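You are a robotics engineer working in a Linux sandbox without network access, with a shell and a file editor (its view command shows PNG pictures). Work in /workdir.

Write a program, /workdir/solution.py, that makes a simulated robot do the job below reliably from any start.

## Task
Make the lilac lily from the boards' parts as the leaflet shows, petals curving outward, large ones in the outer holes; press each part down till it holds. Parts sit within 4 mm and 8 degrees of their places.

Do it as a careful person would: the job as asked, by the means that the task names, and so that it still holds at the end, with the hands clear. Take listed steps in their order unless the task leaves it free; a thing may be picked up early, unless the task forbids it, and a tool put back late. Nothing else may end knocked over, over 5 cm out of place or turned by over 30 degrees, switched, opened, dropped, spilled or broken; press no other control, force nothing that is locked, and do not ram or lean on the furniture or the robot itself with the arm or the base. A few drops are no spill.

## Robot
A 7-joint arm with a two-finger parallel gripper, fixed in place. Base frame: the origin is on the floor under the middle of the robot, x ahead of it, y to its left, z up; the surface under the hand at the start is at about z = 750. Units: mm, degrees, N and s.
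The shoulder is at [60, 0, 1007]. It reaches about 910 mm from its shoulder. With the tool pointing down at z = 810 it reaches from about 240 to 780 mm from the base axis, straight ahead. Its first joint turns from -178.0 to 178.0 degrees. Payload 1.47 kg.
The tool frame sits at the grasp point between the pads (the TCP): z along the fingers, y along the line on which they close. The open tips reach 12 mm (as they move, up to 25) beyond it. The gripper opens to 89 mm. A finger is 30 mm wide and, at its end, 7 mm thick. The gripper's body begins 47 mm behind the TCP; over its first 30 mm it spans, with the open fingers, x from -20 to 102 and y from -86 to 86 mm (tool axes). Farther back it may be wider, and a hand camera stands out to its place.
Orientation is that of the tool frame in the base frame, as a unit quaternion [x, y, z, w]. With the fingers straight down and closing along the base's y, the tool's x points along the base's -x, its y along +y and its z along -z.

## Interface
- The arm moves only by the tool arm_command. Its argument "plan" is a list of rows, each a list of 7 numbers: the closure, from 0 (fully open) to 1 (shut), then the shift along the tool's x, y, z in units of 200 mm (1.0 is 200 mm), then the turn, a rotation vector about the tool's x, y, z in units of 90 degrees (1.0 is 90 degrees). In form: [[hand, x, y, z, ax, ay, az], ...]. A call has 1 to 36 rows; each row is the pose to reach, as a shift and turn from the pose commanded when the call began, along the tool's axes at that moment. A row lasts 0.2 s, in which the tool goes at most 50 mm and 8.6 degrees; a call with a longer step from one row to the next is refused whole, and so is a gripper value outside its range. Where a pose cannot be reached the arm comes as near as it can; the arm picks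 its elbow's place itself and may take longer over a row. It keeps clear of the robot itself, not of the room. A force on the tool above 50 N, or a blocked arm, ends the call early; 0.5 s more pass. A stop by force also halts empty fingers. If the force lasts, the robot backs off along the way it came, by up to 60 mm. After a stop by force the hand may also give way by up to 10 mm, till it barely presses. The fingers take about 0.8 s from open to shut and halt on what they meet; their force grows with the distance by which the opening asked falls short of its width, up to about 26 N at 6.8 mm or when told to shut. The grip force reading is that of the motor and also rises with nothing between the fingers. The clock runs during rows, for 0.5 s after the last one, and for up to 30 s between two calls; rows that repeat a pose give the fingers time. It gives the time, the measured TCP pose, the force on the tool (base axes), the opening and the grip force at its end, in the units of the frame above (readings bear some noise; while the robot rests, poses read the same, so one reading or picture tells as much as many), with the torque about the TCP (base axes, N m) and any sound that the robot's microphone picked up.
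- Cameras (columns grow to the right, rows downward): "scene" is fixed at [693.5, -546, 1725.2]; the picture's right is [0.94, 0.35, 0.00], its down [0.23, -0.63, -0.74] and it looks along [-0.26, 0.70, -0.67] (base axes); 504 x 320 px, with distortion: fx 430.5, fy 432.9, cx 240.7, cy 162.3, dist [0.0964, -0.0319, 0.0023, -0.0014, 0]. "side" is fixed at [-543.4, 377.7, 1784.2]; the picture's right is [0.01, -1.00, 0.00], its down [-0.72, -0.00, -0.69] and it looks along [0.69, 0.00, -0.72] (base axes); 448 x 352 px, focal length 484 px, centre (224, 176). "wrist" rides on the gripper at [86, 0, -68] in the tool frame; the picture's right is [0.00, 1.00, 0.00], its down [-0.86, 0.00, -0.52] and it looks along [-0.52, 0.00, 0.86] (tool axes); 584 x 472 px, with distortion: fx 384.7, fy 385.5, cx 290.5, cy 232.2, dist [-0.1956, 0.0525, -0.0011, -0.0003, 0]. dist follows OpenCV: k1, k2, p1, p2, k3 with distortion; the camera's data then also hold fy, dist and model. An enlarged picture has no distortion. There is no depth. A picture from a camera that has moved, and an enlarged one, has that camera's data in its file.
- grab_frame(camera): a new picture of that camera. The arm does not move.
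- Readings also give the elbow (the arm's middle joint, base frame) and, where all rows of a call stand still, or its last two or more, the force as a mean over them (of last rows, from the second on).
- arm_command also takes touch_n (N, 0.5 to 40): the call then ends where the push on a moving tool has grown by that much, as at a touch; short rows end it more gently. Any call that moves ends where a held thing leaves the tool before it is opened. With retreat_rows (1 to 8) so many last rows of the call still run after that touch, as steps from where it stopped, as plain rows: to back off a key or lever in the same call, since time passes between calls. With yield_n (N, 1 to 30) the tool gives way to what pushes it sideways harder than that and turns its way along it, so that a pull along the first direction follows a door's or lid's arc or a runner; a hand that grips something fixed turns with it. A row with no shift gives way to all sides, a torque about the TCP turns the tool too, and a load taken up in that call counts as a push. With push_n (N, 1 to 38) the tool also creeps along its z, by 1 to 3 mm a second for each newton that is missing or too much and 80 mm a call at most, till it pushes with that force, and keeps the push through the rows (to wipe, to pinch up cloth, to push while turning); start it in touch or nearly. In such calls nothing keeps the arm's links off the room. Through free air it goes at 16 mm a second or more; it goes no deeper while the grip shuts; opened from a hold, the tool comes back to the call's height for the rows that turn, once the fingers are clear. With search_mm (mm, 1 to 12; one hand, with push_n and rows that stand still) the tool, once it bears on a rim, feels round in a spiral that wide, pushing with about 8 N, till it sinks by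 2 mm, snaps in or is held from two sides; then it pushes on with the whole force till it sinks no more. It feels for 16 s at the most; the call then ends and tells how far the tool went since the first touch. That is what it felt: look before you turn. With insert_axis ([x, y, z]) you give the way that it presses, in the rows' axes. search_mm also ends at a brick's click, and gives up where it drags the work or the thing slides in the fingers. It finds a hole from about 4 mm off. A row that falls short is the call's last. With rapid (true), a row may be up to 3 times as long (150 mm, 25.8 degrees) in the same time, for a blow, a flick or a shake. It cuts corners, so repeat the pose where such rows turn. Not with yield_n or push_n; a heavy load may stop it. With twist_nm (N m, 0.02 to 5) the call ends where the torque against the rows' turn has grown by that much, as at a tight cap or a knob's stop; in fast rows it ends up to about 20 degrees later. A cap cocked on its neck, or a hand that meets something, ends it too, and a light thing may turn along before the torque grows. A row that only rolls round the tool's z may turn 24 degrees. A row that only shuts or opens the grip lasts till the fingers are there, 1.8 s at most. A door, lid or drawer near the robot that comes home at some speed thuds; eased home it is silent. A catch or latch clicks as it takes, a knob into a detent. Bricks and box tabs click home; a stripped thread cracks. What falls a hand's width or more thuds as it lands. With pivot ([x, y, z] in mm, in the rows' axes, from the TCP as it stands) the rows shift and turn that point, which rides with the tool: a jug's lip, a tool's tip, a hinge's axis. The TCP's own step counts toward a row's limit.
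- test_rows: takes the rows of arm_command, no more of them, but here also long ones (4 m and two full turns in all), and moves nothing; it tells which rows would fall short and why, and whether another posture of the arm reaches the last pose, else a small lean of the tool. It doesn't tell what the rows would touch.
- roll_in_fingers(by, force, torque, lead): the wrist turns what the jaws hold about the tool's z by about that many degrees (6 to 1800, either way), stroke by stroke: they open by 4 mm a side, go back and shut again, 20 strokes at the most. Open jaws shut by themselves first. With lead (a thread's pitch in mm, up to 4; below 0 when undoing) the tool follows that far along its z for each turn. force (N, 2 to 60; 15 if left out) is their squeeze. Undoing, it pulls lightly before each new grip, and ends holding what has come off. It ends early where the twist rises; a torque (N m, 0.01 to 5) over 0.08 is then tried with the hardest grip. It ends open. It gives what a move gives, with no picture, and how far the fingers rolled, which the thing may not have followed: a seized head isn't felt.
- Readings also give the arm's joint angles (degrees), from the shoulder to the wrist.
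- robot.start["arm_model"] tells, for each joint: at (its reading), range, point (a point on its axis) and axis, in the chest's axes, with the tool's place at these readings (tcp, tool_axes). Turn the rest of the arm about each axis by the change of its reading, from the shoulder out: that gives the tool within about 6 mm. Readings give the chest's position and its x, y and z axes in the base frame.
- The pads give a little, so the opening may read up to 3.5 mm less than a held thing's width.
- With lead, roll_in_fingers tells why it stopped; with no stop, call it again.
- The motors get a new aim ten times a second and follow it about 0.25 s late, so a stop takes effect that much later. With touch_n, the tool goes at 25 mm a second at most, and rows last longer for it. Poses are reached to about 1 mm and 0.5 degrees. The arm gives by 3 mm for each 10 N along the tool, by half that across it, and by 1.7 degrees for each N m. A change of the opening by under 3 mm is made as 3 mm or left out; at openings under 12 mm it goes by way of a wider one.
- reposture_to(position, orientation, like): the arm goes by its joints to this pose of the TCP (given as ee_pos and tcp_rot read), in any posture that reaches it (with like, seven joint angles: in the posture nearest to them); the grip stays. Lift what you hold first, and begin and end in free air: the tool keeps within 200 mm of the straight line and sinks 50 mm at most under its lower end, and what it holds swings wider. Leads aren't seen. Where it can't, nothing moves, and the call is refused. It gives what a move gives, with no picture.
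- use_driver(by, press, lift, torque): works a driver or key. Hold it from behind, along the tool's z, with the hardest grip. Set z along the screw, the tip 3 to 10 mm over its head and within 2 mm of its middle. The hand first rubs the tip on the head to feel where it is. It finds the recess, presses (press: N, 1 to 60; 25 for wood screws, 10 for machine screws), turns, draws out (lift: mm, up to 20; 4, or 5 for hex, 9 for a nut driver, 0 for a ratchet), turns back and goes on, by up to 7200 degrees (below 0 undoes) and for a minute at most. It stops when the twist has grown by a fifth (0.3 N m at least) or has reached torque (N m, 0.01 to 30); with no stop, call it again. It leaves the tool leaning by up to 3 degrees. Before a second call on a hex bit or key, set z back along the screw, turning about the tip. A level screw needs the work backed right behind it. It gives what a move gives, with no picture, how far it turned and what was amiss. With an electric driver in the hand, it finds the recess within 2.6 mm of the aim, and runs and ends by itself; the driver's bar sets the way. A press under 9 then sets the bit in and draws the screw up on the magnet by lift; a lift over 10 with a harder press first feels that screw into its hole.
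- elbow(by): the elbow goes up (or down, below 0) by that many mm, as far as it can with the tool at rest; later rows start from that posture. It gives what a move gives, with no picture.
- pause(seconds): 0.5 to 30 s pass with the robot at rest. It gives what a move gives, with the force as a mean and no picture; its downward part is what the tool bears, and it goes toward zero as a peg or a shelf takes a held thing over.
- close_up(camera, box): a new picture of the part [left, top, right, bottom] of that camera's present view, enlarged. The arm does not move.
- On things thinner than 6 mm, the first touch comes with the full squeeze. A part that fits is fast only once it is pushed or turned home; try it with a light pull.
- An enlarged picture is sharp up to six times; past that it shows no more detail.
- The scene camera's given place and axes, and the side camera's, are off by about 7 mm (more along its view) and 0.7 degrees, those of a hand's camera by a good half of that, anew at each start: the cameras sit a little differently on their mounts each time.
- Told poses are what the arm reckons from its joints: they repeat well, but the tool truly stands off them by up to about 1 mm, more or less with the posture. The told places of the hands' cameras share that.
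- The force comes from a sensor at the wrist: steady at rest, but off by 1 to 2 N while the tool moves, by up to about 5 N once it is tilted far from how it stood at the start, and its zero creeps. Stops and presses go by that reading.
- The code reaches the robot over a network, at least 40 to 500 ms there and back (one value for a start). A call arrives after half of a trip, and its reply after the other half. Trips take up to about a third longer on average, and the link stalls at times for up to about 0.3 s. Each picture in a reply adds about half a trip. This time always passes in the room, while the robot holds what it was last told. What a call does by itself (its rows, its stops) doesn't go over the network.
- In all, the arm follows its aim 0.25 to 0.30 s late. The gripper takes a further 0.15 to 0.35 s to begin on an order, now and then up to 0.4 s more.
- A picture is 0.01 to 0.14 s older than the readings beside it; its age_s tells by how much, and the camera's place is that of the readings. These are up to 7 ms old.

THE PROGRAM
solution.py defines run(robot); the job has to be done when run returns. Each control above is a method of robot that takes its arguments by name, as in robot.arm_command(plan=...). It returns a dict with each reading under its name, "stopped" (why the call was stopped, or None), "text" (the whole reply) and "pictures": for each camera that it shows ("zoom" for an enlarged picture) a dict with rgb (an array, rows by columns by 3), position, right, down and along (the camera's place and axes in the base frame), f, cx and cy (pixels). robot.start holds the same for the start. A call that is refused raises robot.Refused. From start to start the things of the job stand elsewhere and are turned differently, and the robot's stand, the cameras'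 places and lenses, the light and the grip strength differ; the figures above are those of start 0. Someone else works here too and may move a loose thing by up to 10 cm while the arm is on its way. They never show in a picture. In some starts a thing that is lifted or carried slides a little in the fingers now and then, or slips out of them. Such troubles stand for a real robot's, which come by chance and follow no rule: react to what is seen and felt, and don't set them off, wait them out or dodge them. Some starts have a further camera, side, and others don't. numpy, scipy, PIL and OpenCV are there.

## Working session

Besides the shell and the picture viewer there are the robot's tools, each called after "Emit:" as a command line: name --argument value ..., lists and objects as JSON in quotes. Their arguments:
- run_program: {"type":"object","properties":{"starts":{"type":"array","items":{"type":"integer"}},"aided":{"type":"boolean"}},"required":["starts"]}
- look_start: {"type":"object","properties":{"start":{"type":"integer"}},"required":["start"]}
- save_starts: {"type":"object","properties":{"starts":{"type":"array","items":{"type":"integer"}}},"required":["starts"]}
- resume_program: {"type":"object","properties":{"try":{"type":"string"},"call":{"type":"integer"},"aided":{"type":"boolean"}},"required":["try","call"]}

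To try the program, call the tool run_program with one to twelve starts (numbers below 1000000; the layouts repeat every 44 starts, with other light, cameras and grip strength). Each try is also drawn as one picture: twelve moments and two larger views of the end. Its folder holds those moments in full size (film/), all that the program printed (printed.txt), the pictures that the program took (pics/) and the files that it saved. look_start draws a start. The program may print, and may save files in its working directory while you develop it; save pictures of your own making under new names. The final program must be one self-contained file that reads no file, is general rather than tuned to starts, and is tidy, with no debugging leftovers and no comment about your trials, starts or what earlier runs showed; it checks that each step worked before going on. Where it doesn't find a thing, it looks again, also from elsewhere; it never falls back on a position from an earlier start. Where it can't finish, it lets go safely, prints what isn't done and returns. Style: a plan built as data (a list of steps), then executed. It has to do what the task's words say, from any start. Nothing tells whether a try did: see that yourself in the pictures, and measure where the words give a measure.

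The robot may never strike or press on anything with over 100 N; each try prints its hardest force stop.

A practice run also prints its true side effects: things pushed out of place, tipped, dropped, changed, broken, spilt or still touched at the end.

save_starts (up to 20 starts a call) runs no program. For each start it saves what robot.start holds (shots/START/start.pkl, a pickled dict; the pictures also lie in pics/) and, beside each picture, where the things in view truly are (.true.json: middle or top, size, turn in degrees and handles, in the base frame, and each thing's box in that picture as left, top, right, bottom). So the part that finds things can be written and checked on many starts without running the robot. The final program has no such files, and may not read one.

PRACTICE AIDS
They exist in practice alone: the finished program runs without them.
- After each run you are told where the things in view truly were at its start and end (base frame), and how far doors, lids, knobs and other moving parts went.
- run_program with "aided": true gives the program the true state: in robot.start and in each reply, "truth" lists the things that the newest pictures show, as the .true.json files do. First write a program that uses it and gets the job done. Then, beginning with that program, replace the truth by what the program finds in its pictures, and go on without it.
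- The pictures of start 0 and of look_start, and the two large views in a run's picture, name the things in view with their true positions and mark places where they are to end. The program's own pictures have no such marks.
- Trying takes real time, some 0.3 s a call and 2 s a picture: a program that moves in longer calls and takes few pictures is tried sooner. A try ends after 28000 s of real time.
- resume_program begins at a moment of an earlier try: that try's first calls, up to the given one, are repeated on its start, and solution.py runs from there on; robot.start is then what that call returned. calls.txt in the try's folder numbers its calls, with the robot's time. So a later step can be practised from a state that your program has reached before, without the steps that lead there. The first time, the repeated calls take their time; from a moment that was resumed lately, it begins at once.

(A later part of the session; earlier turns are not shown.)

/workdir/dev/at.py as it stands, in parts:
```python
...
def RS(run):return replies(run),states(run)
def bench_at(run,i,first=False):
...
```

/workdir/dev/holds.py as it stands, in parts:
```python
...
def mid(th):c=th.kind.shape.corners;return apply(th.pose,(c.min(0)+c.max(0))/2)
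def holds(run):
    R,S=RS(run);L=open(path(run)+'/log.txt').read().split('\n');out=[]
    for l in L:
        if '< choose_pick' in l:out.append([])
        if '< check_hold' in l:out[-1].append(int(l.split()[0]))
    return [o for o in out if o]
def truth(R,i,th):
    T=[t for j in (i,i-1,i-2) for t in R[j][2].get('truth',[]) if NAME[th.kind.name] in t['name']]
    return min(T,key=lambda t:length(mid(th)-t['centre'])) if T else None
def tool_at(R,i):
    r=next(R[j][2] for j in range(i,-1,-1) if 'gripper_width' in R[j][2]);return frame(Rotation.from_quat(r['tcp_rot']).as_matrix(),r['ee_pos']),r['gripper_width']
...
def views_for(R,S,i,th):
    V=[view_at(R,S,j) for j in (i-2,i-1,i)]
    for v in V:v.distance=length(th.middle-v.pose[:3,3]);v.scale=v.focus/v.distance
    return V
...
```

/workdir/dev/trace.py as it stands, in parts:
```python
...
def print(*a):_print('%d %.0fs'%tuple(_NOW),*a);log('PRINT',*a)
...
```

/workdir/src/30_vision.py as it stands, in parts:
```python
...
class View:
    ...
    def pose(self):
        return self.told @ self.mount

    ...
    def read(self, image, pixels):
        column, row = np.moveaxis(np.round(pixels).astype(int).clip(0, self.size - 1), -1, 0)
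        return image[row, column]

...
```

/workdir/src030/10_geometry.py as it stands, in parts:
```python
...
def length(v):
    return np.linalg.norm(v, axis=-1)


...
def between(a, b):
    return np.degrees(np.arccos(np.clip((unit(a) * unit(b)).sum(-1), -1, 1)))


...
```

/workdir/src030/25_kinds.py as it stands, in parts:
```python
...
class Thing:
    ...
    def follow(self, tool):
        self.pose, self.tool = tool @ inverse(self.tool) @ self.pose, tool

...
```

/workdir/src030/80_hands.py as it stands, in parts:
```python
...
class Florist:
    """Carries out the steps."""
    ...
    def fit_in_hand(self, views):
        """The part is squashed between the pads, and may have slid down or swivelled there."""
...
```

```bash
cd /workdir; cat src/25*.py src/30*.py
```

```text
# ---------------------------------------------------------------- the things of the job

def lilac(view):
    r, g, b = view.channels
    return (r + b > 2.22 * g + 4) & (b > 0.93 * r)


def green(view):
    r, g, b = view.channels
    return (r + b < 1.58 * g - 2) & (r < 0.87 * g)


def wood(view):
    r, g, b = view.channels
    return (r - b > 0.34 * g + 3) & (r > 1.06 * g) & (r < 1.8 * g)


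def greyness(view):
    """The brightness of pixels that have no colour, else 0."""
    r, g, b = view.channels
    return g * ((abs(r - b) < 0.29 * g) & (abs(r + b - 2 * g) < 0.2 * g))


def pale(view):
    return greyness(view) > np.clip(1.8 * np.percentile(view.channels[1], 15), 65, 110)


def white(view):
    """Slender things that are grey or white and brighter than the table around them, or lilac."""
    grey, size = greyness(view), min(250, int(50 * view.scale))
    ground = cv2.medianBlur(grey.astype(np.uint8), size | 1)
    found = ((grey > 1.3 * ground + 5) & (grey > 45) | lilac(view)).astype(np.uint8)
    brush = cv2.getStructuringElement(cv2.MORPH_ELLIPSE, (size // 17 | 3,) * 2)
    return cv2.morphologyEx(cv2.medianBlur(found, 3), cv2.MORPH_CLOSE, brush)


def ring(radius, first, height):
    return [apply(spin(2, first + yaw), [radius, 0, height]) for yaw in (0, 120, 240)]


def board():
    return Shape().box((-120, -75, 0), (120, 75, 8), 5)


# How far a thing may be from where it is thought to be: shifts, turns, squash.
LOOSE = (15, 15, 15, 20, 20, 20, 0)
FLAT = (15, 15, 0.1, 0.05, 0.05, 10, 0)
SETTLED = (0.3, 0.3, 0.2, 0.02, 0.02, 0.5, 0)
NUDGED = (1, 1, 1, 3, 3, 3, 0)
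GRIPPED = (1, 0.7, 2, 3, 3, 3, 0.03)
CARRIED = (1, 0.3, 2, 0.1, 3, 0.1, 0.03)

# likely: the share of its outline that has to match for a thing to count as seen.
Kind = namedtuple("Kind", "name colour shape freedom likely", defaults=[0.45])
HOLDER = Kind("holder", pale, Shape().turned([(55, 10), (55, 15), (54, 16), (13, 16), (13, 50)], 64)
              .drilled([(0, 0, 47.5)]), FLAT)
PETAL_BOARD = Kind("petal board", wood, board().box((-87, 3, 8), (87, 27, 26))
                   .box((-87, -57, 8), (87, -33, 26))
                   .drilled(list(product((-75, 0, 75), (15, -45), [24.5]))), FLAT)
STEM_BOARD = Kind("stem board", wood, board().box((-97, 23, 8), (-73, 47, 36))
                  .box((58, -52, 8), (82, -28, 26)).box((33, 36, 8), (37, 40, 24))
                  .box((-12, -37, 8), (-8, -33, 24))
                  .drilled([(-85, 35, 34.5), (70, -40, 24.5)]), FLAT)
STEM = Kind("stem", green, Shape().turned([(3, 0), (3, 25), (3, 53), (6, 59), (6, 75), (3, 75.1),
                                           (3, 95), (3, 115), (3, 139), (2.2, 140)]), LOOSE)
LEAVES = Kind("leaf pair", green, Shape().turned([(7, 0), (7, 10), (7, 20)], 24)
              .blade(LEAF_BLADE, 90).blade(LEAF_BLADE, -90).drilled([(0, 0, 18.5)]), LOOSE)
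CALYX = Kind("calyx", green, Shape().turned([(7.5, 0), (7.5, 10), (23, 18), (23, 38)], 40)
             .drilled(ring(16.5, 90, 36.5) + ring(10.5, 30, 36.5) + [(0, 0, 36.5)]), LOOSE)
LARGE = Kind("large petal", lilac, Shape().turned(PEG).blade(LARGE_BLADE), LOOSE)
SMALL = Kind("small petal", lilac, Shape().turned(PEG).blade(SMALL_BLADE), LOOSE)
STAMENS = Kind("stamen bunch", white,
               Shape().turned(PEG + [(3, 40), (3, 56), (9.5, 92), (10, 100), (8, 104)]), LOOSE, 0.3)


class Thing:
    """One thing of a kind. Between the fingers of `tool` it is squashed to `scale`."""

    def __init__(self, kind, pose, tool=np.eye(4), scale=1.0):
        self.kind, self.pose, self.tool, self.scale = kind, pose, tool, scale

    def follow(self, tool):
        self.pose, self.tool = tool @ inverse(self.tool) @ self.pose, tool

    @property
    def squash(self):
        return self.tool @ np.diag([1, self.scale, 1, 1]) @ inverse(self.tool)

    @property
    def placing(self):
        return self.squash @ self.pose

    @property
    def foot(self):
        """The pose of its lower end, which a squash may shift and lean."""
        placing = self.placing
        return frame((aligning(self.pose[:3, 2], placing[:3, 2]) @ self.pose)[:3, :3], placing[:3, 3])

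    @property
    def middle(self):
        return apply(self.pose, self.kind.shape.middle)

    @property
    def skin(self):
        return apply(self.placing, self.kind.shape.skin)


# ---------------------------------------------------------------- vision

HOLE_PATCH = np.array([(x, y, 0) for x, y in product(np.linspace(-5.5, 5.5, 15), repeat=2)
                       if np.hypot(x, y) < 5.7])


class View:
    """An undistorted picture of a spot. `mount` is the correction of its camera's `told` pose."""

    def __init__(self, picture, told, mount, spot):
        self.rgb = cv2.GaussianBlur(picture["rgb"].astype(np.float32), (0, 0), 0.7)
        self.channels = cv2.split(self.rgb)
        self.size = np.array(self.rgb.shape[1::-1])
        self.focus, self.centre = picture["f"], np.array([picture["cx"], picture["cy"]]) - 0.5
        self.told, self.mount = told, mount
        self.distance = length(spot - self.pose[:3, 3])
        self.scale = self.focus / self.distance
        self.masks, self.fields = {}, {}
        self.hidden, self.hides_held = np.zeros((2, *self.rgb.shape[:2]), np.uint8)

    def mark_hand(self, tool, corners):
        """Notes what the hand hides. Of a finger beyond a held part, only one face can hide that."""
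        eye = apply(inverse(tool), self.pose[:3, 3])
        for box in corners.reshape(-1, 8, 3):
            beyond = (box[:, 1] > max(0, eye[1] - 5)).all() or (box[:, 1] < min(0, eye[1] + 5)).all()
            face = slice(4, 8) if eye[0] > 0 else slice(4)
            self.hidden |= self.paint(apply(tool, box), [slice(8)])
            self.hides_held |= self.paint(apply(tool, box), [face if beyond else slice(8)])

    def mark_balls(self, balls):
        """Notes what is hidden by those balls that are in front of the spot."""
        for pixel, depth, ball in zip(*self.project(balls[:, :3]), balls):
            if ball[3] < depth and length(ball[:3] - self.pose[:3, 3]) < self.distance:
                for image in (self.hidden, self.hides_held):
                    cv2.circle(image, pixel.astype(int).tolist(), int(ball[3] * self.focus / depth), 1, -1)

    @property
    def pose(self):
        return self.told @ self.mount

    def project(self, points):
        """Pixels and depths of points of the base frame."""
        pose = self.pose
        seen = (points - pose[:3, 3]) @ pose[:3, :3]
        depth = np.maximum(seen[..., 2], 10)
        return seen[..., :2] / depth[..., None] * self.focus + self.centre, depth

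    def read(self, image, pixels):
        column, row = np.moveaxis(np.round(pixels).astype(int).clip(0, self.size - 1), -1, 0)
        return image[row, column]

    def shows(self, pixels, blind=None):
        inside = ((pixels > 5) & (pixels < self.size - 6)).all(-1)
        return inside & (self.read(self.hidden if blind is None else blind, pixels) == 0)

    def paint(self, corners, pieces):
        image = np.zeros(self.rgb.shape[:2], np.uint8)
        pixels = np.round(self.project(corners)[0] * 16).astype(np.int32)
        for piece in pieces:
            cv2.fillConvexPoly(image, cv2.convexHull(pixels[piece]), 1, 8, 4)
        return image

    def silhouette(self, thing):
        return self.paint(apply(thing.placing, thing.kind.shape.corners), thing.kind.shape.pieces)

    def mask(self, colour):
        if colour not in self.masks:
            self.masks[colour] = cv2.medianBlur(colour(self).astype(np.uint8), 3)
        return self.masks[colour]

    def field(self, colour):
        """The distance from each pixel to the colour, and its slopes."""
        if colour not in self.fields:
            mask = self.mask(colour)
            outside, inside = (cv2.distanceTransform(m, cv2.DIST_L2, 5).clip(0, 999)
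                               for m in (1 - mask, mask))
            distance = cv2.GaussianBlur(outside - inside, (0, 0), 1)
            self.fields[colour] = np.dstack([distance, *np.gradient(distance)[::-1]])
        return self.fields[colour]

    def blind_to(self, thing, others, held):
        """Where the outline of a thing cannot be told from the fingers or from other things."""
        blind = np.zeros_like(self.hidden)
        depth = self.project(thing.middle)[1]
        for other in others:
            hides = other.kind.freedom is LOOSE and self.project(other.middle)[1] < depth
            if other is not thing and (hides or other.kind.colour in (thing.kind.colour, lilac)):
                blind |= self.silhouette(other)
        blind = cv2.dilate(blind, None, iterations=int(1.5 * self.focus / depth) + 1)
        return blind | (self.hides_held if held else self.hidden)

    def edge_offsets(self, thing, blind, reach):
        """Outline pixels with their depths and normals, and how far outside them the edge is."""
        pixels, depths = self.project(apply(thing.placing, thing.kind.shape.corners))
        scale = self.focus / depths.mean()
        points, normals = [np.zeros((0, 2))], [np.zeros((0, 2))]
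        for line in cv2.findContours(self.silhouette(thing), cv2.RETR_LIST, cv2.CHAIN_APPROX_NONE)[0]:
            if len(line) > 20:
                index = np.arange(0, len(line), int(np.clip(2 * scale, 2, 12)))
                near = line[(index + np.arange(-3, 4)[:, None]) % len(line), 0]
                points.append(near[2:5].mean(0))
                normals.append(unit((near[-1] - near[0])[:, ::-1] * [-1, 1]))
        points, normals = np.vstack(points), np.vstack(normals)
        shown = self.shows(points, blind)
        points, normals = points[shown], normals[shown]
        if not len(points):
            return np.zeros((0, 6))
        span = int(min(reach * scale, 80)) + 6
        steps = np.arange(-span, span + 1)
        grid = (points[:, None] + normals[:, None] * steps[:, None]).astype(np.float32)
        inside = self.read(self.mask(thing.kind.colour), grid) > 0
        leaves = inside[:, 3:-5] & ~inside[:, 4:-4]
        nearest = np.where(leaves, abs(steps[4:-4] - 0.5), np.inf).argmin(1)[:, None]
        window = nearest + np.arange(1, 6)
        contrast = length(np.diff(cv2.remap(self.rgb, grid, None, cv2.INTER_LINEAR), axis=1))
        weight = np.take_along_axis(contrast, window, 1) ** 4 + 1e-9
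        offsets = (weight * (steps[window] + 0.5)).sum(1) / weight.sum(1)
        return np.c_[points, depths[cKDTree(pixels).query(points)[1]], normals,
                     np.where(leaves.any(1), offsets, np.nan)]

    def hole_offsets(self, thing, blind):
        """The same for the dark middles of a thing's holes, along columns and along rows."""
        holes = thing.kind.shape.holes
        pixels, depths = self.project(apply(thing.placing, holes))
        patches = self.project(apply(thing.placing, holes[:, None] + HOLE_PATCH))[0]
        shown = self.shows(patches, blind).all(1)
        if not shown.any() or between(thing.pose[:3, 2], self.pose[:3, 3] - thing.middle) > 62:
            return np.zeros((0, 6))
        light = cv2.remap(self.rgb, patches.astype(np.float32), None, cv2.INTER_LINEAR).sum(2) + 1
        dark = np.maximum(0, 0.65 - light / np.percentile(light, 85, axis=1)[:, None]) + 1e-9
        offsets = (dark[..., None] * patches).sum(1) / dark.sum(1)[:, None] - pixels
        offsets[dark.mean(1) < 0.03] = np.nan
        return np.vstack([np.c_[pixels, depths, 0 * pixels + way, offsets @ way][shown]
                          for way in np.eye(2)])

    def evidence(self, thing, blind, reach):
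        """Points of a thing, which are on its outline, and which way, how far and how surely they are off."""
        edges, holes = self.edge_offsets(thing, blind, reach), self.hole_offsets(thing, blind)
        rows = np.vstack([edges, np.repeat(holes, 12 if thing.kind.freedom is FLAT else 2, 0)])
        rays, depths, normals = (rows[:, :2] - self.centre) / self.focus, rows[:, 2], rows[:, 3:5]
        points = apply(self.pose, np.c_[rays, np.ones(len(rays))] * depths[:, None])
        ways = np.c_[normals, -(normals * rays).sum(1)] @ self.pose[:3, :3].T
        pixel = depths / self.focus
        return points, np.arange(len(rows)) < len(edges), ways, rows[:, 5] * pixel, 0.5 + 0.7 * pixel


def camera_pose(picture):
    axes = Rotation.from_matrix(np.c_[picture["right"], picture["down"], picture["along"]])
    return frame(axes.as_matrix(), picture["position"])


def leverage(pose, points, ways):
    """How far points go along their ways for each shift and turn in the frame of a pose."""
    return np.c_[ways @ pose[:3, :3], np.radians(np.cross(points - pose[:3, 3], ways)) @ pose[:3, :3]]


class Fit:
    """Moves things, as one body, until their outlines and holes match the views.

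    For a held thing, `pads` is the frame in which it can shift and turn.
    """

    def __init__(self, things, views, others=(), freedom=None, pads=None):
        self.things, self.pads = things, pads
        self.sights = [(thing, view, view.blind_to(thing, others, held=pads is not None))
                       for thing in things for view in views]
        self.stiffness = 1 / (np.r_[freedom or things[0].kind.freedom, 0.08] + 1e-5) ** 2
        self.motion = np.zeros(8)
        self.match = self.matched = 0

    @property
    def pivot(self):
        return shift(self.things[0].middle) if self.pads is None else self.pads

    def equations(self, reach, mounts=()):
        """Normal equations in the body's shift, turn, squash and swell, and the mounts' shifts and turns."""
        matrix = np.diag(np.r_[self.stiffness, np.zeros(6 * len(mounts))])
        vector = np.r_[-self.stiffness * self.motion, np.zeros(6 * len(mounts))]
        matched, total, pivot = 0, 10, self.pivot
        for thing, view, blind in self.sights:
            points, on_outline, ways, offsets, noise = view.evidence(thing, blind, reach)
            offsets = np.nan_to_num(offsets, nan=1e6) - on_outline * self.motion[7]
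            _, across, _, middle = thing.tool[:3].T
            slopes = np.column_stack([
                leverage(pivot, apply(inverse(thing.squash), points), ways @ thing.squash[:3, :3]),
                (ways @ across) * ((points - middle) @ across), on_outline,
                *(-leverage(view.pose, points, ways) * (mount is view.mount) for mount in mounts)])
            weights = 1 / (noise * (1 + (offsets / (0.4 * noise + 0.4 * reach)) ** 2)) ** 2
            matrix += slopes.T * weights @ slopes
            vector += slopes.T * weights @ offsets
            matched, total = matched + (abs(offsets) < noise).sum(), total + len(offsets)
        self.match, self.matched = matched / total, matched
        return matrix, vector

    def step(self, motion):
        self.motion += motion
        change = self.pivot @ twist(motion) @ inverse(self.pivot)
        for thing in self.things:
            thing.pose = change @ thing.pose
            thing.scale = min(1, thing.scale * np.exp(motion[6]))

    def solve(self, reach=6):
        """Returns the share of the visible outline that matches."""
        for span in [*np.geomspace(reach, 1, int(4 + reach / 2)), 1]:
            matrix, vector = self.equations(span)
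            self.step(np.linalg.solve(matrix[:8, :8], vector[:8]))
        return self.match


def best_fit(thing, poses, views, others, reach=6, **how):
    """Fits a thing from one pose after another till it matches well; keeps the best, returns its match."""
    best, others = (-1, thing), [other for other in others if other is not thing]
    for pose in poses:
        trial = Thing(thing.kind, pose, thing.tool, thing.scale)
        match = Fit([trial], views, others, **how).solve(reach)
        if match > best[0] + 0.03:
            best = (match, trial)
        if match > thing.kind.likely + 0.25:
            break
    thing.pose, thing.scale = best[1].pose, best[1].scale
    return best[0]


def calibrate(cameras, things, views, reach):
    """Fits the cameras' mounts together with all the things, and corrects them in place."""
    fits, mounts = [Fit([thing], views, things) for thing in things], [c.mount for c in cameras]
    stiffness = 1 / np.concatenate([camera.doubt for camera in cameras]) ** 2
    for span in np.geomspace(reach, 1, 8):
        total, pull = np.diag(stiffness), -stiffness * np.concatenate([*map(untwist, mounts)])
        parts = []
        for fit in fits:
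            matrix, vector = fit.equations(span, mounts)
            parts.append(np.linalg.solve(matrix[:8, :8], np.c_[matrix[:8, 8:], vector[:8]]))
            total += matrix[8:, 8:] - matrix[8:, :8] @ parts[-1][:, :-1]
            pull += vector[8:] - matrix[8:, :8] @ parts[-1][:, -1]
        motions = np.linalg.solve(total, pull)
        for mount, motion in zip(mounts, motions.reshape(-1, 6)):
            mount[:] = mount @ twist(motion)
        for fit, part in zip(fits, parts):
            fit.step(part[:, -1] - part[:, :-1] @ motions)


def aim_roughly(mount, boards, views):
    """Turns a mount until the boards, and not their surroundings, cover the wood in its views."""
    views = [view for view in views if view.mount is mount]
    grid = np.array(list(product(range(-136, 137, 8), range(-92, 93, 8), [8])))
    points = np.array([apply(board.pose, grid) for board in boards])

    def cover(turn):
        mount[:] = turn
        return (coloured_share(views, wood, points)[0] @ board_pattern(*grid.T[:2])).sum()

    mount[:] = max((spin(0, a) @ spin(1, b) for a, b in product(np.arange(-2.6, 2.7, 0.2), repeat=2)),
                   key=cover)


def coloured_share(views, colour, points):
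    """For each point, the share of the views showing it that see the colour there, and their number."""
    hits = count = 0
    for view in views:
        pixels = view.project(points)[0]
        shown = view.shows(pixels)
        hits, count = hits + shown * view.read(view.mask(colour), pixels), count + shown
    return hits / np.maximum(count, 1), count


def find_patch(views, colour, height, pattern, yaws, allowed):
    """The pose on the table at which a pattern (above 0: the colour, below 0: not it) fits best."""
    grid = np.stack(np.meshgrid(np.arange(-100.0, 1100, 4), np.arange(-900.0, 900, 4),
                                [TABLE + height], indexing="ij"), -1)[:, :, 0]
    share, count = coloured_share(views, colour, grid)
    permitted = allowed(grid)
    local = grid[:101, :101] - grid[50, 50]
    best = (0, None)
    for yaw in yaws:
        weights = pattern(*np.moveaxis(apply(spin(2, -yaw), local)[..., :2], -1, 0))
        score = permitted
        for image, zone in ((share, weights > 0), ((count > 0) - share, weights < 0)):
            score = score * cv2.filter2D(image, -1, zone / zone.sum(), borderType=cv2.BORDER_CONSTANT)
        if score.max() > best[0]:
            spot = grid[np.unravel_index(score.argmax(), score.shape)] - height * Z
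            best = (score.max(), shift(spot) @ spin(2, yaw))
    return best


def guesses(kind, views, turns, spots, keep):
    """Draws many poses into the kind's colour at once; returns the best distinct ones as things."""
    points = kind.shape.sample(36) - kind.shape.middle
    for softness in np.geomspace(12, 1.5, 20):
        arms = points @ turns.transpose(0, 2, 1)
        matrix, vector, cost = 0.5 * np.eye(6), 0, 0
        for view in views:
            pixels, depths = view.project(arms + spots[:, None])
            field, shown = view.read(view.field(kind.colour), pixels), view.shows(pixels)
            misses = np.maximum(field[..., 0] * depths / view.focus, 0) * shown
            inward = -(field[..., 1:] * (pixels - view.centre)).sum(-1) / view.focus
            ways = np.dstack([field[..., 1:], inward]) @ view.pose[:3, :3].T
            slopes = np.dstack([ways, np.cross(arms, ways) / 30])
            weighted = slopes.transpose(0, 2, 1) * ((misses > 0) / (1 + (misses / softness) ** 2))[:, None]
            matrix, vector = matrix + weighted @ slopes, vector - weighted @ misses[..., None]
            cost = cost + (np.minimum(misses, 4) + 0.7 * ~shown).mean(1)
        motion = 1.3 * np.linalg.solve(matrix, vector)[..., 0]
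        order = cost.argsort()[:max(60, int(0.92 * len(cost)))]
        spots = (spots + motion[:, :3])[order]
        turns = (Rotation.from_rotvec(motion[:, 3:] / 30).as_matrix() @ turns)[order]
    found = []
    for turn, spot in zip(turns, spots):
        thing = Thing(kind, frame(turn, spot) @ shift(-kind.shape.middle))
        if len(found) < keep and not any(alike(thing, other) for other in found):
            found.append(thing)
    return found


def alike(a, b):
    same_axis = between(a.pose[:3, 2], b.pose[:3, 2]) < 30
    return same_axis and cKDTree(a.skin).query(b.skin[::9])[0].max() < 10


def recognise(kinds, views, spot, others):
    """The thing of one of these kinds that best explains what is at a spot, and its match."""
    best = (0, None)
    turns = Rotation.random(260, random_state=1).as_matrix()
    for kind in kinds:
        anchors = np.resize(kind.shape.sample(13) - kind.shape.middle, (260, 3, 1))
        for thing in guesses(kind, views, turns, spot - 0.5 * (turns @ anchors)[..., 0], 5):
            match = Fit([thing], views, others).solve()
            if kind is CALYX:
                match, thing = best_yaw(thing, views, others)
            if match > best[0] and supported(thing, others):
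                best = (match, thing)
    return best


def supported(thing, others):
    """Whether a thing rests on something; an end of it may hang over the table's edge."""
    heights = thing.skin[:, 2] - TABLE
    gap = cKDTree(np.vstack([other.skin for other in others])).query(thing.skin)[0].min()
    return np.percentile(heights, 20) > -3 and min(heights.min(), gap) < 6


def best_yaw(calyx, views, others):
    turned = [Thing(CALYX, calyx.pose @ spin(2, yaw)) for yaw in range(0, 120, 20)]
    return max(((Fit([thing], views, others).solve(2), thing) for thing in turned),
               key=lambda option: option[0])


def discover(wanted, views, centre, radius, known):
    """Finds things of the wanted kinds, all of one colour, near a spot and apart from known ones."""
    wanted, found, colour, likely = list(wanted), [], wanted[0].colour, wanted[0].likely
    across = np.arange(-radius, radius, 4.0)
    cells = np.stack(np.meshgrid(centre[0] + across, centre[1] + across,
                                 np.arange(TABLE + 3, centre[2] + 110, 4)), -1).reshape(-1, 3)
    cells = cells[length((cells - centre)[:, :2]) < np.where(cells[:, 2] < TABLE + 130, radius, 90)]
    share, count = coloured_share(views, colour, cells)
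    cells = cells[(share > 0.74) & (count >= max(2, 0.6 * len(views)))]

    def apart(points, thing, distance):
        return cKDTree(thing.skin).query(points, distance_upper_bound=distance + 1)[0] > distance

    for thing in known:
        if thing.kind.colour is colour:
            cells = cells[apart(cells, thing, 10)]
    untried, options = cells, []
    for _ in range(8 + 5 * len(wanted)):
        options.sort(key=lambda option: option[0])
        if options and options[-1][0] > likely + (0.27 if len(untried) > 6 else 0.05):
            thing = options.pop()[1]
            found.append(thing)
            wanted.remove(thing.kind)
            untried = untried[apart(untried, thing, 10)]
            options = [(Fit([other], views, known + found).solve(3), other) for _, other in options
                       if other.kind in wanted and apart(other.skin, thing, 4).mean() > 0.7]
        elif wanted and len(untried) > 6:
            seeds = untried[::len(untried) // 500 + 1]
            seed = seeds[cKDTree(untried).query_ball_point(seeds, 22, return_length=True).argmax()]
            match, thing = recognise(dict.fromkeys(wanted), views, seed, known + found)
            untried = untried[length(untried - seed) > 22]
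            if match > likely - 0.05 and all(apart(thing.skin, other, 3).mean() > 0.7
                                             for other in known + found if other.kind.colour is colour):
                options.append((match, thing))
                untried = untried[apart(untried, thing, 5)]
    return found
```

```bash
cd /workdir; ls runs | tail -8; python tools/tr.py '030*' | cut -c1-220
```

```text
028_start7
030_start16
030_start29
030_start4
030_start8
rep_0
rep_17
rep_23
== 030_start16
 3.4/25.1 m [0 0 0 0 0 0] |40 REST => F up[88 -45 15] |73 REST => F up[-83 -51 21]
81 stem c10 up[2 3 100] h[0 0 135] w6.0 t2: 6.1/27.1 m.87 [0 -1 0 0 0 0] |98 HOME press SNAP F12@109 => T up[0 0 100] ***170.6s
117 leaf c16 up[0 -2 100] h[0 0 30] w14.0 t1: 12.5/1.4 m.84 [0 -1 0 1 0 0] |134 HOME LEFT => T up[1 1 100] ***214.1s
149 calyx c10 up[-1 -1 100] h[0 0 42] w46.0 t1: 46.0/27.8 m.83 [0 -1 0 -1 0 0] |167 HOME press SNAP F16@178 F8@179 => T up[0 -2 100] ***257.7s
186 large c70 up[-100 -2 -3] h[-15 40 70] w14.8 t37: 6.1/27.2 m.78 [0 -1 0 -1 0 6] |205 STAND => T up[1 -10 100]
220 large c15 up[1 -10 100] h[0 22 78] w37.3 t5: 17.1/27.9 m.91 [0 -1 2 0 0 -1] |238 HOME press SNAP F8@249 => T up[1 0 100] ***347.1s
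257 large c73 up[-82 -30 49] h[-15 26 63] w13.3 t25: 5.3/26.8 m.82 [-5 -2 -4 -3 13 -1] |277 REST => F up[-91 -25 33]
296 large c98 up[-91 -25 33] h[-15 40 70] w14.8 t38: 6.5/27.9 m.82 [0 -1 -1 -2 3 5] |315 STAND press => T up[-5 -10 99]
332 large c23 up[-5 -10 99] h[0 22 72] w37.3 t6: 17.1/25.0 m.77 [-1 0 1 2 1 2] |350 HOME press SNAP F10@361 => T up[1 -1 100] ***500.3s
370 large c46 up[-70 -52 50] h[-29 23 79] w8.9 t0: !383 large petal: it was not where it had been seen
383 large c78 up[-91 -25 33] h[-20 28 65] w13.3 t31: 4.9/26.2 m.86 [-1 -1 2 -4 -1 7] |403 STAND => T up[0 -12 99]
418 large c21 up[0 -12 99] h[0 22 72] w37.3 t7: 17.1/26.6 m.83 [0 -1 1 0 0 -1] |438 HOME press SNAP F9@449 => T up[-1 -2 100] ***614.4s
457 small c55 up[88 -45 15] h[17 10 66] w11.6 t35: 4.6/25.9 m.78 [0 -1 1 4 -2 -4] |476 STAND => T up[5 -10 99]
491 small c54 up[5 -10 99] h[0 10 91] w27.1 t24: 12.9/27.9 m.91 [0 -1 1 0 0 0] |510 HOME press SNAP F10@525 => T up[0 -2 100] ***707.1s
533 small c70 up[-83 -51 21] h[-19 10 67] w11.6 t32: !561 small petal: it is not in the fingers
561 small c91 up[-84 -50 21] h[-17 10 66] w11.6 t32: 4.6/25.8 m.77 [-2 0 0 4 3 1] |585 STAND press => T up[-2 -10 100]
601 small c60 up[-2 -10 100] h[0 13 92] w27.1 t9: 12.9/28.6 m.91 [0 -2 0 -2 0 2] |621 HOME 12.9/28.2 m.72 [0 -3 2 -2 -4 2] press SNAP F9@636 => T up[1 -1 100] ***861.0s
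644 small c60 up[-62 -73 28] h[-9 2 78] w24.8 t0: 5.7/26.6 m [0 0 0 0 0 0] |659 REST => F up[-83 -52 21]
667 small c71 up[-83 -52 21] h[-19 10 67] w11.6 t33: 4.6/25.9 m.79 [0 -1 0 -5 1 6] |687 STAND press => T up[0 -10 99]
703 small c66 up[0 -10 99] h[0 13 92] w27.1 t9: 12.9/27.7 m.90 [-1 -1 1 -1 0 0] |722 HOME press SNAP F9@737 => T up[-1 -4 100] ***993.2s
744 stamen c26 up[0 0 100] h[0 0 105] w19.8 t0: 21.3/28.0 m.74 [0 0 1 0 0 -1] |763 HOME press SNAP F9@778 => T up[0 0 100] ***1055.8s !803 The lily is complete.
== 030_start29
 5.1/26.5 m [0 0 0 0 0 0] |41 REST => F up[-91 -24 32]
49 stem c10 up[2 2 100] h[0 0 135] w6.0 t2: 6.1/27.1 m.91 [0 0 0 0 0 3] |66 HOME press SNAP F11@77 => T up[0 0 100] ***108.1s
85 leaf c15 up[0 0 100] h[0 0 30] w14.0 t0: 12.5/1.1 m.81 [0 0 0 0 0 0] |102 HOME => T up[0 -1 100] ***143.8s
117 calyx c9 up[-1 -1 100] h[0 0 42] w45.9 t1: 45.4/0.0 m.85 [1 0 3 -1 4 -4] |135 HOME press SNAP F13@146 F7@147 => T up[0 -1 100] ***177.6s
155 large c12 up[0 -5 100] h[0 29 76] w37.3 t3: 17.3/27.1 m.88 [0 -1 1 -3 0 -2] |173 HOME press press F9@185 press F12@189 F8@190 !194 large petal: it did not snap in |197 HOME !200 large petal: it sits askew in the fing
221 large c58 up[-91 -24 32] h[-14 25 62] w13.3 t31: 5.1/26.4 m.80 [0 0 1 -2 -4 2] |239 STAND => T up[-4 -17 98]
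254 large c26 up[-4 -17 98] h[0 19 74] w37.3 t6: 17.3/27.4 m.82 [0 0 1 -1 0 0] |273 HOME press SNAP F9@284 => T up[0 0 100] ***328.9s
293 large c83 up[-91 -24 32] h[-14 19 57] w12.6 t29: 7.7/15.2 m.80 [0 -1 2 -3 -3 5] |311 STAND => T up[-2 -4 100]
326 large c15 up[-2 -4 100] h[0 29 76] w37.3 t3: 17.3/28.0 m.87 [0 0 2 1 0 0] |346 HOME press SNAP F9@357 => T up[0 -1 100] ***412.1s
365 large c44 up[-57 -60 57] h[-25 40 86] w8.7 t0: F8@374 F8@375 4.5/26.4 m [0 0 0 0 0 0] |381 REST => F up[-38 -69 61]
398 large c70 up[-91 -25 33] h[-14 25 62] w13.3 t31: 5.1/27.2 m.71 [0 -1 2 -1 -6 3] |416 STAND 5.1/27.2 m.75 [0 0 0 -1 -3 3] => T up[-2 -4 100]
431 large c21 up[-2 -4 100] h[0 29 76] w37.3 t2: !434 large petal: the arm was stopped on its way
434 large c26 up[-2 -4 100] h[0 26 77] w37.3 t17: 17.3/27.9 m.76 [-1 1 0 2 0 -3] |453 HOME press SNAP F10@464 => T up[0 0 100] ***534.7s
472 small c63 up[-79 -53 31] h[-15 10 65] w11.6 t26: !485 small petal: it was not where it had been seen
485 small c71 up[-80 -52 30] h[-22 11 69] w11.6 t26: 4.5/25.7 m.76 [-1 -1 -5 -4 5 4] |503 STAND => T up[-3 -12 99]
518 small c52 up[-3 -12 99] h[0 -9 76] w27.1 t23: 12.8/27.9 m.80 [1 0 2 0 -2 0] |540 HOME 12.8/27.9 m.72 [0 0 -1 0 3 0] press SNAP F10@555 => T up[-2 0 100] ***640.7s
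571 small c86 up[-61 -74 29] h[-22 11 69] w11.6 t31: 6.1/27.4 m.80 [0 -1 -5 -4 10 8] |589 STAND => F up[-22 28 94]
618 small c57 up[90 -39 19] h[19 10 67] w11.6 t31: 4.8/26.0 m.83 [-3 0 -4 1 11 -2] |638 REST => F up[90 -38 20]
649 small c88 up[-96 -7 27] h[-21 4 52] w9.2 t10: !661 small petal: it was not where it had been seen
661 small c91 up[90 -38 20] h[19 10 67] w11.6 t31: 4.5/26.7 m.75 [2 0 -1 5 -1 -3] |679 STAND => T up[3 -11 99]
694 small c54 up[3 -11 99] h[0 3 88] w27.1 t24: 12.8/27.8 m.88 [1 -1 1 0 0 2] |713 HOME press SNAP F9@728 => T up[0 0 100] ***813.6s
735 small c80 up[-76 -55 36] h[-19 10 67] w11.6 t23: 4.5/26.1 m.82 [2 0 -2 -4 -5 4] |754 STAND => T up[-6 -9 99]
769 small c63 up[-6 -9 99] h[0 16 93] w27.1 t6: 12.8/27.9 m.90 [0 0 0 1 0 -1] !802 small petal: it is not in the fingers
802 small c41 up[80 -58 14] h[25 -3 68] w6.6 t0: 5.8/27.3 m.05 [0 0 0 0 0 0] |818 REST => F up[90 -40 20]
826 small c64 up[90 -40 20] h[19 7 61] w10.6 t29: 3.8/25.7 m.83 [-1 0 -1 3 2 -2] |844 STAND => T up[5 -10 99]
859 small c60 up[5 -10 99] h[0 12 95] w27.1 t10: 12.8/27.9 m.87 [-1 -1 0 0 0 0] |878 HOME press SNAP F9@893 => T up[0 0 100] ***994.1s
908 stamen c29 up[-1 0 100] h[0 0 105] w19.8 t1: 20.8/27.5 m.72 [0 0 0 0 0 1] |926 HOME press SNAP F10@941 => T up[0 0 100] ***1041.2s !966 The lily is complete.
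== 030_start4
26 stem c11 up[2 2 100] h[0 0 135] w6.0 t2: 6.0/26.9 m.84 [2 0 0 0 -1 1] |43 HOME press SNAP F13@57 F8@58 => T up[0 0 100] ***87.0s
66 leaf c85 up[0 -1 100] h[-64 12 35] w17.5 t30: 4.1/25.6 m [0 0 0 0 0 0] |85 REST => F up[4 31 95]
104 leaf c116 up[0 -97 23] h[39 -23 19] w9.0 t15: 6.8/9.4 m.72 [0 -2 -1 -7 1 -6] |122 HOME => T up[0 -2 100] ***187.4s
140 calyx c10 up[-1 1 100] h[0 0 42] w45.9 t1: 46.1/27.3 m.74 [0 0 0 1 -1 -1] |157 HOME press SNAP F15@168 F9@169 F7@170 => T up[2 1 100] ***225.8s
177 large c29 up[0 -6 100] h[0 29 76] w37.3 t4: 17.7/24.7 m.89 [0 0 1 0 0 0] |195 HOME press SNAP F9@206 => T up[0 -2 100] ***271.5s
215 large c86 up[-85 -26 45] h[-24 30 67] w13.3 t25: 5.3/26.2 m.91 [-2 0 -3 -3 6 6] |235 STAND => T up[-2 -10 100]
250 large c20 up[-2 -10 100] h[0 22 72] w37.3 t6: 17.2/23.3 m.86 [0 2 0 10 1 7] |269 HOME press SNAP F10@280 => T up[-1 1 100] ***358.4s
289 large c133 up[0 73 -69] h[10 9 -3] w6.9 t56: 2.4/24.5 m [0 0 0 0 0 0] |306 REST => F up[93 -24 29]
324 large c62 up[92 -22 32] h[14 25 62] w13.3 t30: 5.3/26.8 m.82 [-1 0 -1 0 2 -1] |343 STAND => T up[0 -5 100]
358 large c24 up[0 -5 100] h[0 26 76] w37.3 t12: 17.2/28.2 m.88 [0 0 0 -1 0 0] |376 HOME press SNAP F10@387 => T up[0 -1 100] ***506.7s
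404 small c57 up[-80 -52 32] h[-14 9 64] w11.6 t25: 4.4/26.4 m.80 [-1 0 6 -4 -6 5] |422 STAND press !433 small petal: it did not find the hole |436 STAND press => T up[-1 -10 100]
452 small c56 up[-1 -10 100] h[0 -9 76] w27.1 t24: 12.8/27.8 m.90 [-1 0 0 0 1 1] |471 HOME press SNAP F10@486 => T up[-1 0 100] ***604.1s
494 small c86 up[1 97 -25] h[-3 50 90] w8.7 t30: 3.2/25.3 m [0 0 0 0 0 0] |511 REST => F up[-60 32 73]
531 small c77 up[-83 -50 24] h[-22 15 75] w12.5 t34: 4.4/25.9 m.77 [-1 -1 -1 -5 1 5] |551 STAND => T up[-3 -8 100]
566 small c57 up[-3 -8 100] h[0 5 86] w27.1 t25: 12.8/27.9 m.86 [0 0 1 1 0 2] |586 HOME press SNAP F10@601 => T up[-1 4 100] ***758.4s
610 small c101 up[-79 -54 30] h[-21 4 52] w9.2 t12: 4.4/25.5 m.74 [2 -1 -4 -1 -7 1] |629 STAND => T up[0 -6 100]
644 small c66 up[0 -6 100] h[0 12 94] w27.1 t4: 12.8/28.0 m.88 [-1 0 0 -1 1 0] |663 HOME press SNAP F9@678 => T up[-1 -2 100] ***848.0s
686 stamen c31 up[-1 0 100] h[-3 0 104] w20.0 t15: 20.4/28.0 m.61 [-2 0 2 -2 1 -6] |705 HOME 20.4/28.0 m.57 [0 0 8 -2 2 -6] press SNAP F10@720 => T up[0 0 100] ***924.3s !746 The lily is complete.
== 030_start8
 4.0/23.0 m [0 0 0 0 0 0] |42 REST => F up[-83 -51 21]
59 stem c11 up[2 2 100] h[0 0 135] w6.0 t2: 6.0/24.3 m.85 [0 0 0 0 0 -2] |76 HOME press SNAP F12@87 => T up[0 0 100] ***129.0s
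96 leaf c21 up[0 0 100] h[0 0 33] w14.0 t0: 12.8/1.3 m.81 [0 0 -1 0 1 0] |114 HOME => T up[0 3 100] ***165.0s
129 calyx c12 up[-1 -1 100] h[0 0 42] w45.9 t1: 46.0/25.0 m.77 [0 0 0 0 0 0] |148 HOME press SNAP F14@159 F8@160 => T up[1 0 100] ***203.3s
168 large c20 up[1 -6 100] h[0 22 72] w37.3 t3: 17.5/24.5 m.93 [1 0 2 0 -1 1] |187 HOME press SNAP F9@198 => T up[0 0 100] ***244.4s
206 large c73 up[-86 -26 44] h[-14 31 66] w13.9 t30: 5.2/24.2 m.68 [0 0 0 -1 0 -1] |225 STAND => T up[-1 -14 99]
240 large c17 up[-1 -14 99] h[0 22 72] w37.3 t8: 17.5/23.8 m.92 [-1 0 1 0 1 1] |258 HOME press SNAP F10@269 => T up[0 -2 100] ***318.6s !340 no large petal could be found !341 Not done: large petal, small petal, small pe
```

```bash
cd /workdir; cat dev/at.py; cat dev/holds.py; cat dev/trace.py; cat tools/build.sh
```

```text
__name__='x';exec(open('/workdir/tools/ov.py').read())
from functools import lru_cache
@lru_cache(2)
def RS(run):return replies(run),states(run)
def bench_at(run,i,first=False):
    R,S=RS(run);st=[s for s in S if s[0]<=i][-1]
    if first:st=[s for s in S if s[0]==st[0]][0]
    rb=Replay(R,0);b=Bench(rb,[s.part for s in PLAN]);b.arm.read(next(R[j][2] for j in range(i,-1,-1) if 'gripper_width' in R[j][2]),np.eye(4))
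    b.things=things(st);b.flower=[b.things[k] for k in st[3]];b.leaflet=next(s for s in S if s[4] is not None)[4][1]
    fence(b)
    for c in [b.wrist]+b.fixed:c.mount[:]=st[1][c.name]
    if st[5] is not None:b.held=b.things.pop();b.held.follow(b.arm.tool)
    return b
def step_of(kind):return next(s for s in PLAN if s.part is kind)
# collects in-hand checks: [(run,[(call,state index,...)])] grouped by grip
exec(open('/workdir/dev/at.py').read())
NAME={'stem':'taped lily','leaf pair':'leaf pair','calyx':'calyx','large petal':'large lily','small petal':'small lily','stamen bunch':'lily stamen'}
def mid(th):c=th.kind.shape.corners;return apply(th.pose,(c.min(0)+c.max(0))/2)
def holds(run):
    R,S=RS(run);L=open(path(run)+'/log.txt').read().split('\n');out=[]
    for l in L:
        if '< choose_pick' in l:out.append([])
        if '< check_hold' in l:out[-1].append(int(l.split()[0]))
    return [o for o in out if o]
def truth(R,i,th):
    T=[t for j in (i,i-1,i-2) for t in R[j][2].get('truth',[]) if NAME[th.kind.name] in t['name']]
    return min(T,key=lambda t:length(mid(th)-t['centre'])) if T else None
def tool_at(R,i):
    r=next(R[j][2] for j in range(i,-1,-1) if 'gripper_width' in R[j][2]);return frame(Rotation.from_quat(r['tcp_rot']).as_matrix(),r['ee_pos']),r['gripper_width']
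if len(sys.argv)>1 and sys.argv[1][0]=='0':
  for run in sys.argv[1:]:
    R,S=RS(run)
    for h in holds(run):
        o=[]
        for i in h[:3]:
            st=[s for s in S if s[0]==i][0];th=things(st)[-1];t=truth(R,i,th);tool,w=tool_at(R,i)
            if t is None:break
            o.append((apply(inverse(tool),t['centre']),apply(inverse(tool),mid(th)),w,tool))
        if len(o)==3:print(run[2:],h[0],th.kind.name[:5],'w %.0f'%o[0][2],'true slip',o[1][0]-o[0][0],o[2][0]-o[0][0],'fit slip',o[2][1]-o[0][1],'down',-o[0][3][2,:3])
def views_for(R,S,i,th):
    V=[view_at(R,S,j) for j in (i-2,i-1,i)]
    for v in V:v.distance=length(th.middle-v.pose[:3,3]);v.scale=v.focus/v.distance
    return V
def debias(R):
    "for runs up to 028: moves the tool readings into the cameras' frame"
    A=[]
    for i,(n,k,r) in enumerate(R):
        if n=='close_up' and k['camera']=='wrist':tool=tool_at(R,i)[0];cam=camera_pose(r['pictures']['zoom'])@inverse(CAMERA);A.append(np.r_[(cam-tool)[:3,3],untwist(cam@inverse(tool))[3:]])
    m=np.mean(A,0)
    for n,k,r in R:
        if 'gripper_width' in r:r['ee_pos']=r['ee_pos']+m[:3];r['tcp_rot']=(Rotation.from_rotvec(m[3:],degrees=True)*Rotation.from_quat(r['tcp_rot'])).as_quat()

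_NAME={'holder':'stem holder','petal board':'petal board','stem board':'stem board','stem':'taped lily','leaf pair':'leaf pair','calyx':'calyx','large petal':'large lily','small petal':'small lily','stamen bunch':'lily stamen'}
def _err(th):
    c=th.kind.shape.corners;m=(c.min(0)+c.max(0))/2
    if th.kind.freedom is FLAT:m[2]=c[:,2].max()/2
    c=apply(th.pose,m);t=[t for t in _SPY[0].last if _NAME[th.kind.name] in t['name']]
    o='%s@%s'%(th.kind.name,np.round(th.pose[:3,3],1))
    if not t:return o+' tilt %.0f yaw %.0f'%(between(th.pose[:3,2],Z),heading(th.pose[:3,0]))
    t=min(t,key=lambda t:length(c-t['centre']))
    return o+' err%s tilt %.0f/%.0f yaw %.0f/%.0f'%(c-t['centre'],between(th.pose[:3,2],Z),t['tilt'],heading(th.pose[:3,0]),t['yaw'])
_SPY=[];_B=[]
def _state():
    b=_B[0];return [(t.kind.name,t.pose.copy(),t.tool,t.scale) for t in b.things+([b.held] if b.held else [])]
def _wrap(cls,name,after=None,before=None):
    f=getattr(cls,name)
    def g(self,*a,**k):
        if before:log('>',name,before(self,*a,**k))
        t=_time.process_time();r=f(self,*a,**k);t=_time.process_time()-t
        if after:log('<',name,after(self,r,*a,**k),'cpu %.1f'%t if t>1.5 else '')
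        if _B:
            b=_B[0];_pickle.dump((_NOW[0],{c.name:c.mount.copy() for c in [b.wrist]+b.fixed},_state(),[b.things.index(t) for t in b.flower],[b.masts,b.leaflet] if name=='take_stock' else None,inverse(b.held.tool)@b.held.pose if b.held else None),_ST);_ST.flush()
        return r
    setattr(cls,name,g)
_ST=open('states.pkl','wb')
_solve=Fit.solve
import sys as _sys
def _s(self,*a):
    r=_solve(self,*a);c=_sys._getframe(1).f_code.co_name
    if c not in('recognise','best_fit','discover','<genexpr>','<listcomp>','<lambda>'):log('    fit',c,'%.2f'%r,self.motion[:6],'sc %.2f'%self.things[0].scale,_err(self.things[-1]))
    return r
Fit.solve=_s
_bf=best_fit
def best_fit(t,*a,**k):
    r=_bf(t,*a,**k);log('    fit',_sys._getframe(1).f_code.co_name,'%.2f'%r,'sc %.2f'%t.scale,_err(t));return r
_wrap(Bench,'take_stock',lambda s,r:'%s\n      '%[untwist(c.mount) for c in [s.wrist]+s.fixed]+'\n      '.join(map(_err,s.things)))
_wrap(Bench,'look_again',lambda s,r,c,*a:'\n      '.join(_err(t) for t in s.loose_parts() if t.kind.colour is c),lambda s,*a:a[1:])
_wrap(Florist,'choose_pick',lambda s,p,*a:'%s cost %.0f/%.0f up %s hold %s z %s w %.1f open %.0f tilt %.0f'%(_err(p.part),p.cost,p.grip.cost,100*p.part.pose[2,:3],p.grip.hold[:3,3],100*p.grip.hold[:3,2],p.grip.width,p.opening,between(pick_pose(p.part,p.grip)[0][:3,2],-Z)))
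_wrap(Florist,'check_hold',lambda s,r,*a:untwist(inverse(s.bench.held.tool)@s.bench.held.pose@s.grip.hold))
_wrap(Florist,'line_up',None,lambda s,seat:'%s %s final=%s up %s yaw %.0f'%(seat.base.kind.name,seat.spot,seat.final,100*seat.turn[2,:3],heading(seat.turn[:3,0])))
_wrap(Bench,'find_again',lambda s,r,b,*a:_err(s.group(b)[0]))
_wrap(Florist,'lower',lambda s,r,seat,*a:'%s h %.1f'%(r,s.foot_offset(seat)[2]))
_wrap(Florist,'insert',lambda s,r,seat,*a:s.foot_offset(seat))
_wrap(Florist,'inspect',lambda s,r,part,seat,*a:'%s %s up %s'%(part in s.bench.flower or (not seat.final and part in s.bench.things and length((part.pose-seat.pose)[:3,3])<5),untwist(inverse(seat.pose)@part.pose),100*part.pose[2,:3]))
_wrap(Florist,'carry_out',lambda s,r,st:'======== %s %s'%(st.part.name,r))
_print=print
def print(*a):_print('%d %.0fs'%tuple(_NOW),*a);log('PRINT',*a)
_init=Bench.__init__
def _i(s,*a):_init(s,*a);_B.append(s)
Bench.__init__=_i
_run=run
def run(robot):
    _SPY.append(Spy(robot))
    try:_run(_SPY[0])
    except _Enough:print('time limit')
#!/bin/bash
# build.sh [limit_s] [extra files]: development build with logging; "final" for the clean file
cd /workdir
if [ "$1" = final ]; then cat src/*.py > solution.py; else L=${1:-2400}; shift; (cat src/*.py dev/spy.py; echo "_LIMIT=$L"; cat dev/trace.py "$@") > solution.py; fi
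python -m py_compile solution.py && wc -l solution.py
```

```bash
cd /workdir; python tools/lg.py 030_start29 165 202 | cut -c1-200
```

```text
169 in_hand 0.88 sc 0.48 large err[0 0.4 -0.2] tilt 5/5 yaw -48/-48
171 < find_again holder err[-1 0.6 -0.8] tilt 0/0 yaw -3/-39
173 > line_up calyx [-14 -8.3 20] final=True up [0 0 100] yaw 120
176 in_hand 0.48 sc 0.48 large err[0.7 -3.6 1.1] tilt 2/9 yaw -75/-70
176 fit confirm 0.96 [0 0.2 -0.1 0 0 0] calyx err[-0.6 0.7 -0.2] tilt 0/0 yaw 165/165
178 r10 {touch_n: 3} [472 388.9 1008.5] F [0.5 -1.1 -0.1] w 17.30 26.00 TOUCH
178 < lower False h 15.0
179 r6 {push_n: 6.2} [471.7 388.9 998.5] F [2 -1.8 1] w 17.30 25.80
182 in_hand 0.47 sc 0.49 large err[0.3 -2.8 0.5] tilt 1/9 yaw -75/-70
182 fit confirm 0.91 [-0.5 0.3 0 0 0 0.1] calyx err[-0.2 0 -0.2] tilt 0/0 yaw 165/165
182 < insert [0.8 -0.9 4.9]
184 r6 {push_n: 16.2} [475.2 388.7 989.7] F [4.1 -3 14.7] w 16.60 25.90
185 r1 [474.9 388.4 990] F [4 -2.6 9.2] w 16.60 26.20
186 r1 [474.8 388.2 990.1] F [3.8 -2.7 5.3] w 16.60 25.50
187 r1 [474.4 388.1 990.6] F [4 -2.4 4.2] w 16.60 25.70
188 r6 {push_n: 24.2} [479.3 387 983.8] F [9.1 -5.1 18.7] w 16.30 23.30
189 r1 [478.8 387 983.5] F [8.7 -4.2 12.1] w 16.30 23.90
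190 r1 [477.2 387.3 984.7] F [7.5 -3.6 8] w 16.00 23.00
191 r1 [476.8 387.5 985.2] F [6.7 -3 6.3] w 16.00 22.80
192 r1 [475.7 387.8 986] F [6.3 -2.6 4.6] w 16.00 23.30
193 r8 {touch_n: 5} [473.8 387.6 990.7] F [3.8 -2.1 1] w 15.40 21.40
194 PRINT large: it did not snap in
196 < find_again holder err[-1.3 0.4 -0.1] tilt 0/0 yaw 3/-34
197 > line_up calyx [-14 -8.3 20] final=True up [0 0 100] yaw 120
200 in_hand 0.15 sc 0.48 large err[27.4 -14.7 -24.9] tilt 21/80 yaw -69/15
200 PRINT large: it sits askew in the fingers
202 < find_again holder err[-1.3 0.4 -0.1] tilt 0/0 yaw 3/-34
```

```bash
cd /workdir; cat > /tmp/t1.py <<'E'
import sys;sys.argv=['x']
exec(open('/workdir/dev/holds.py').read())
for run in ('030_start29','030_start16','030_start4'):
    R,S=RS(run)
    for h in holds(run):
        for a,i in zip(h[:2],h[1:3]):
            if R[i][0]!='close_up' or R[a][0]!='close_up':continue
            b=bench_at(run,a);th=b.held
            if th is None:continue
            tool,w=tool_at(R,i);b.arm.tool=tool;th.follow(tool);p0,s0=th.pose,th.scale
            V=views_for(R,S,i,th);f=Florist(b);t=truth(R,i,th);o=[]
            if t is None:continue
            e0=length(mid(th)-t['centre']),between(th.pose[:3,2],Z)
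            for seen in (1,None):
                th.pose,th.scale=p0,s0;f.seen_opening=seen;m=f.fit_in_hand(V)
                o.append('%.2f e%.1f t%.0f foot%s'%(m,length(mid(th)-t['centre']),between(th.pose[:3,2],Z),np.round((th.pose-p0)[:3,3],1)))
            print(run[9:],i,th.kind.name[:5],'e%.1f t%.0f/%.0f'%(*e0,t['tilt']),'|',' | '.join(o))
E
OMP_NUM_THREADS=1 python /tmp/t1.py 2>&1 | awk '{print}' | cut -c1-150 > /tmp/t1.out; wc -l /tmp/t1.out; awk '$7<0.78' /tmp/t1.out
```

```text
6 /tmp/t1.out
Traceback (most recent call last):
  File "/tmp/t1.py", line 5, in <module>
    for h in holds(run):
             ~~~~~^^^^^
  File "<string>", line 9, in holds
IndexError: list index out of range
```

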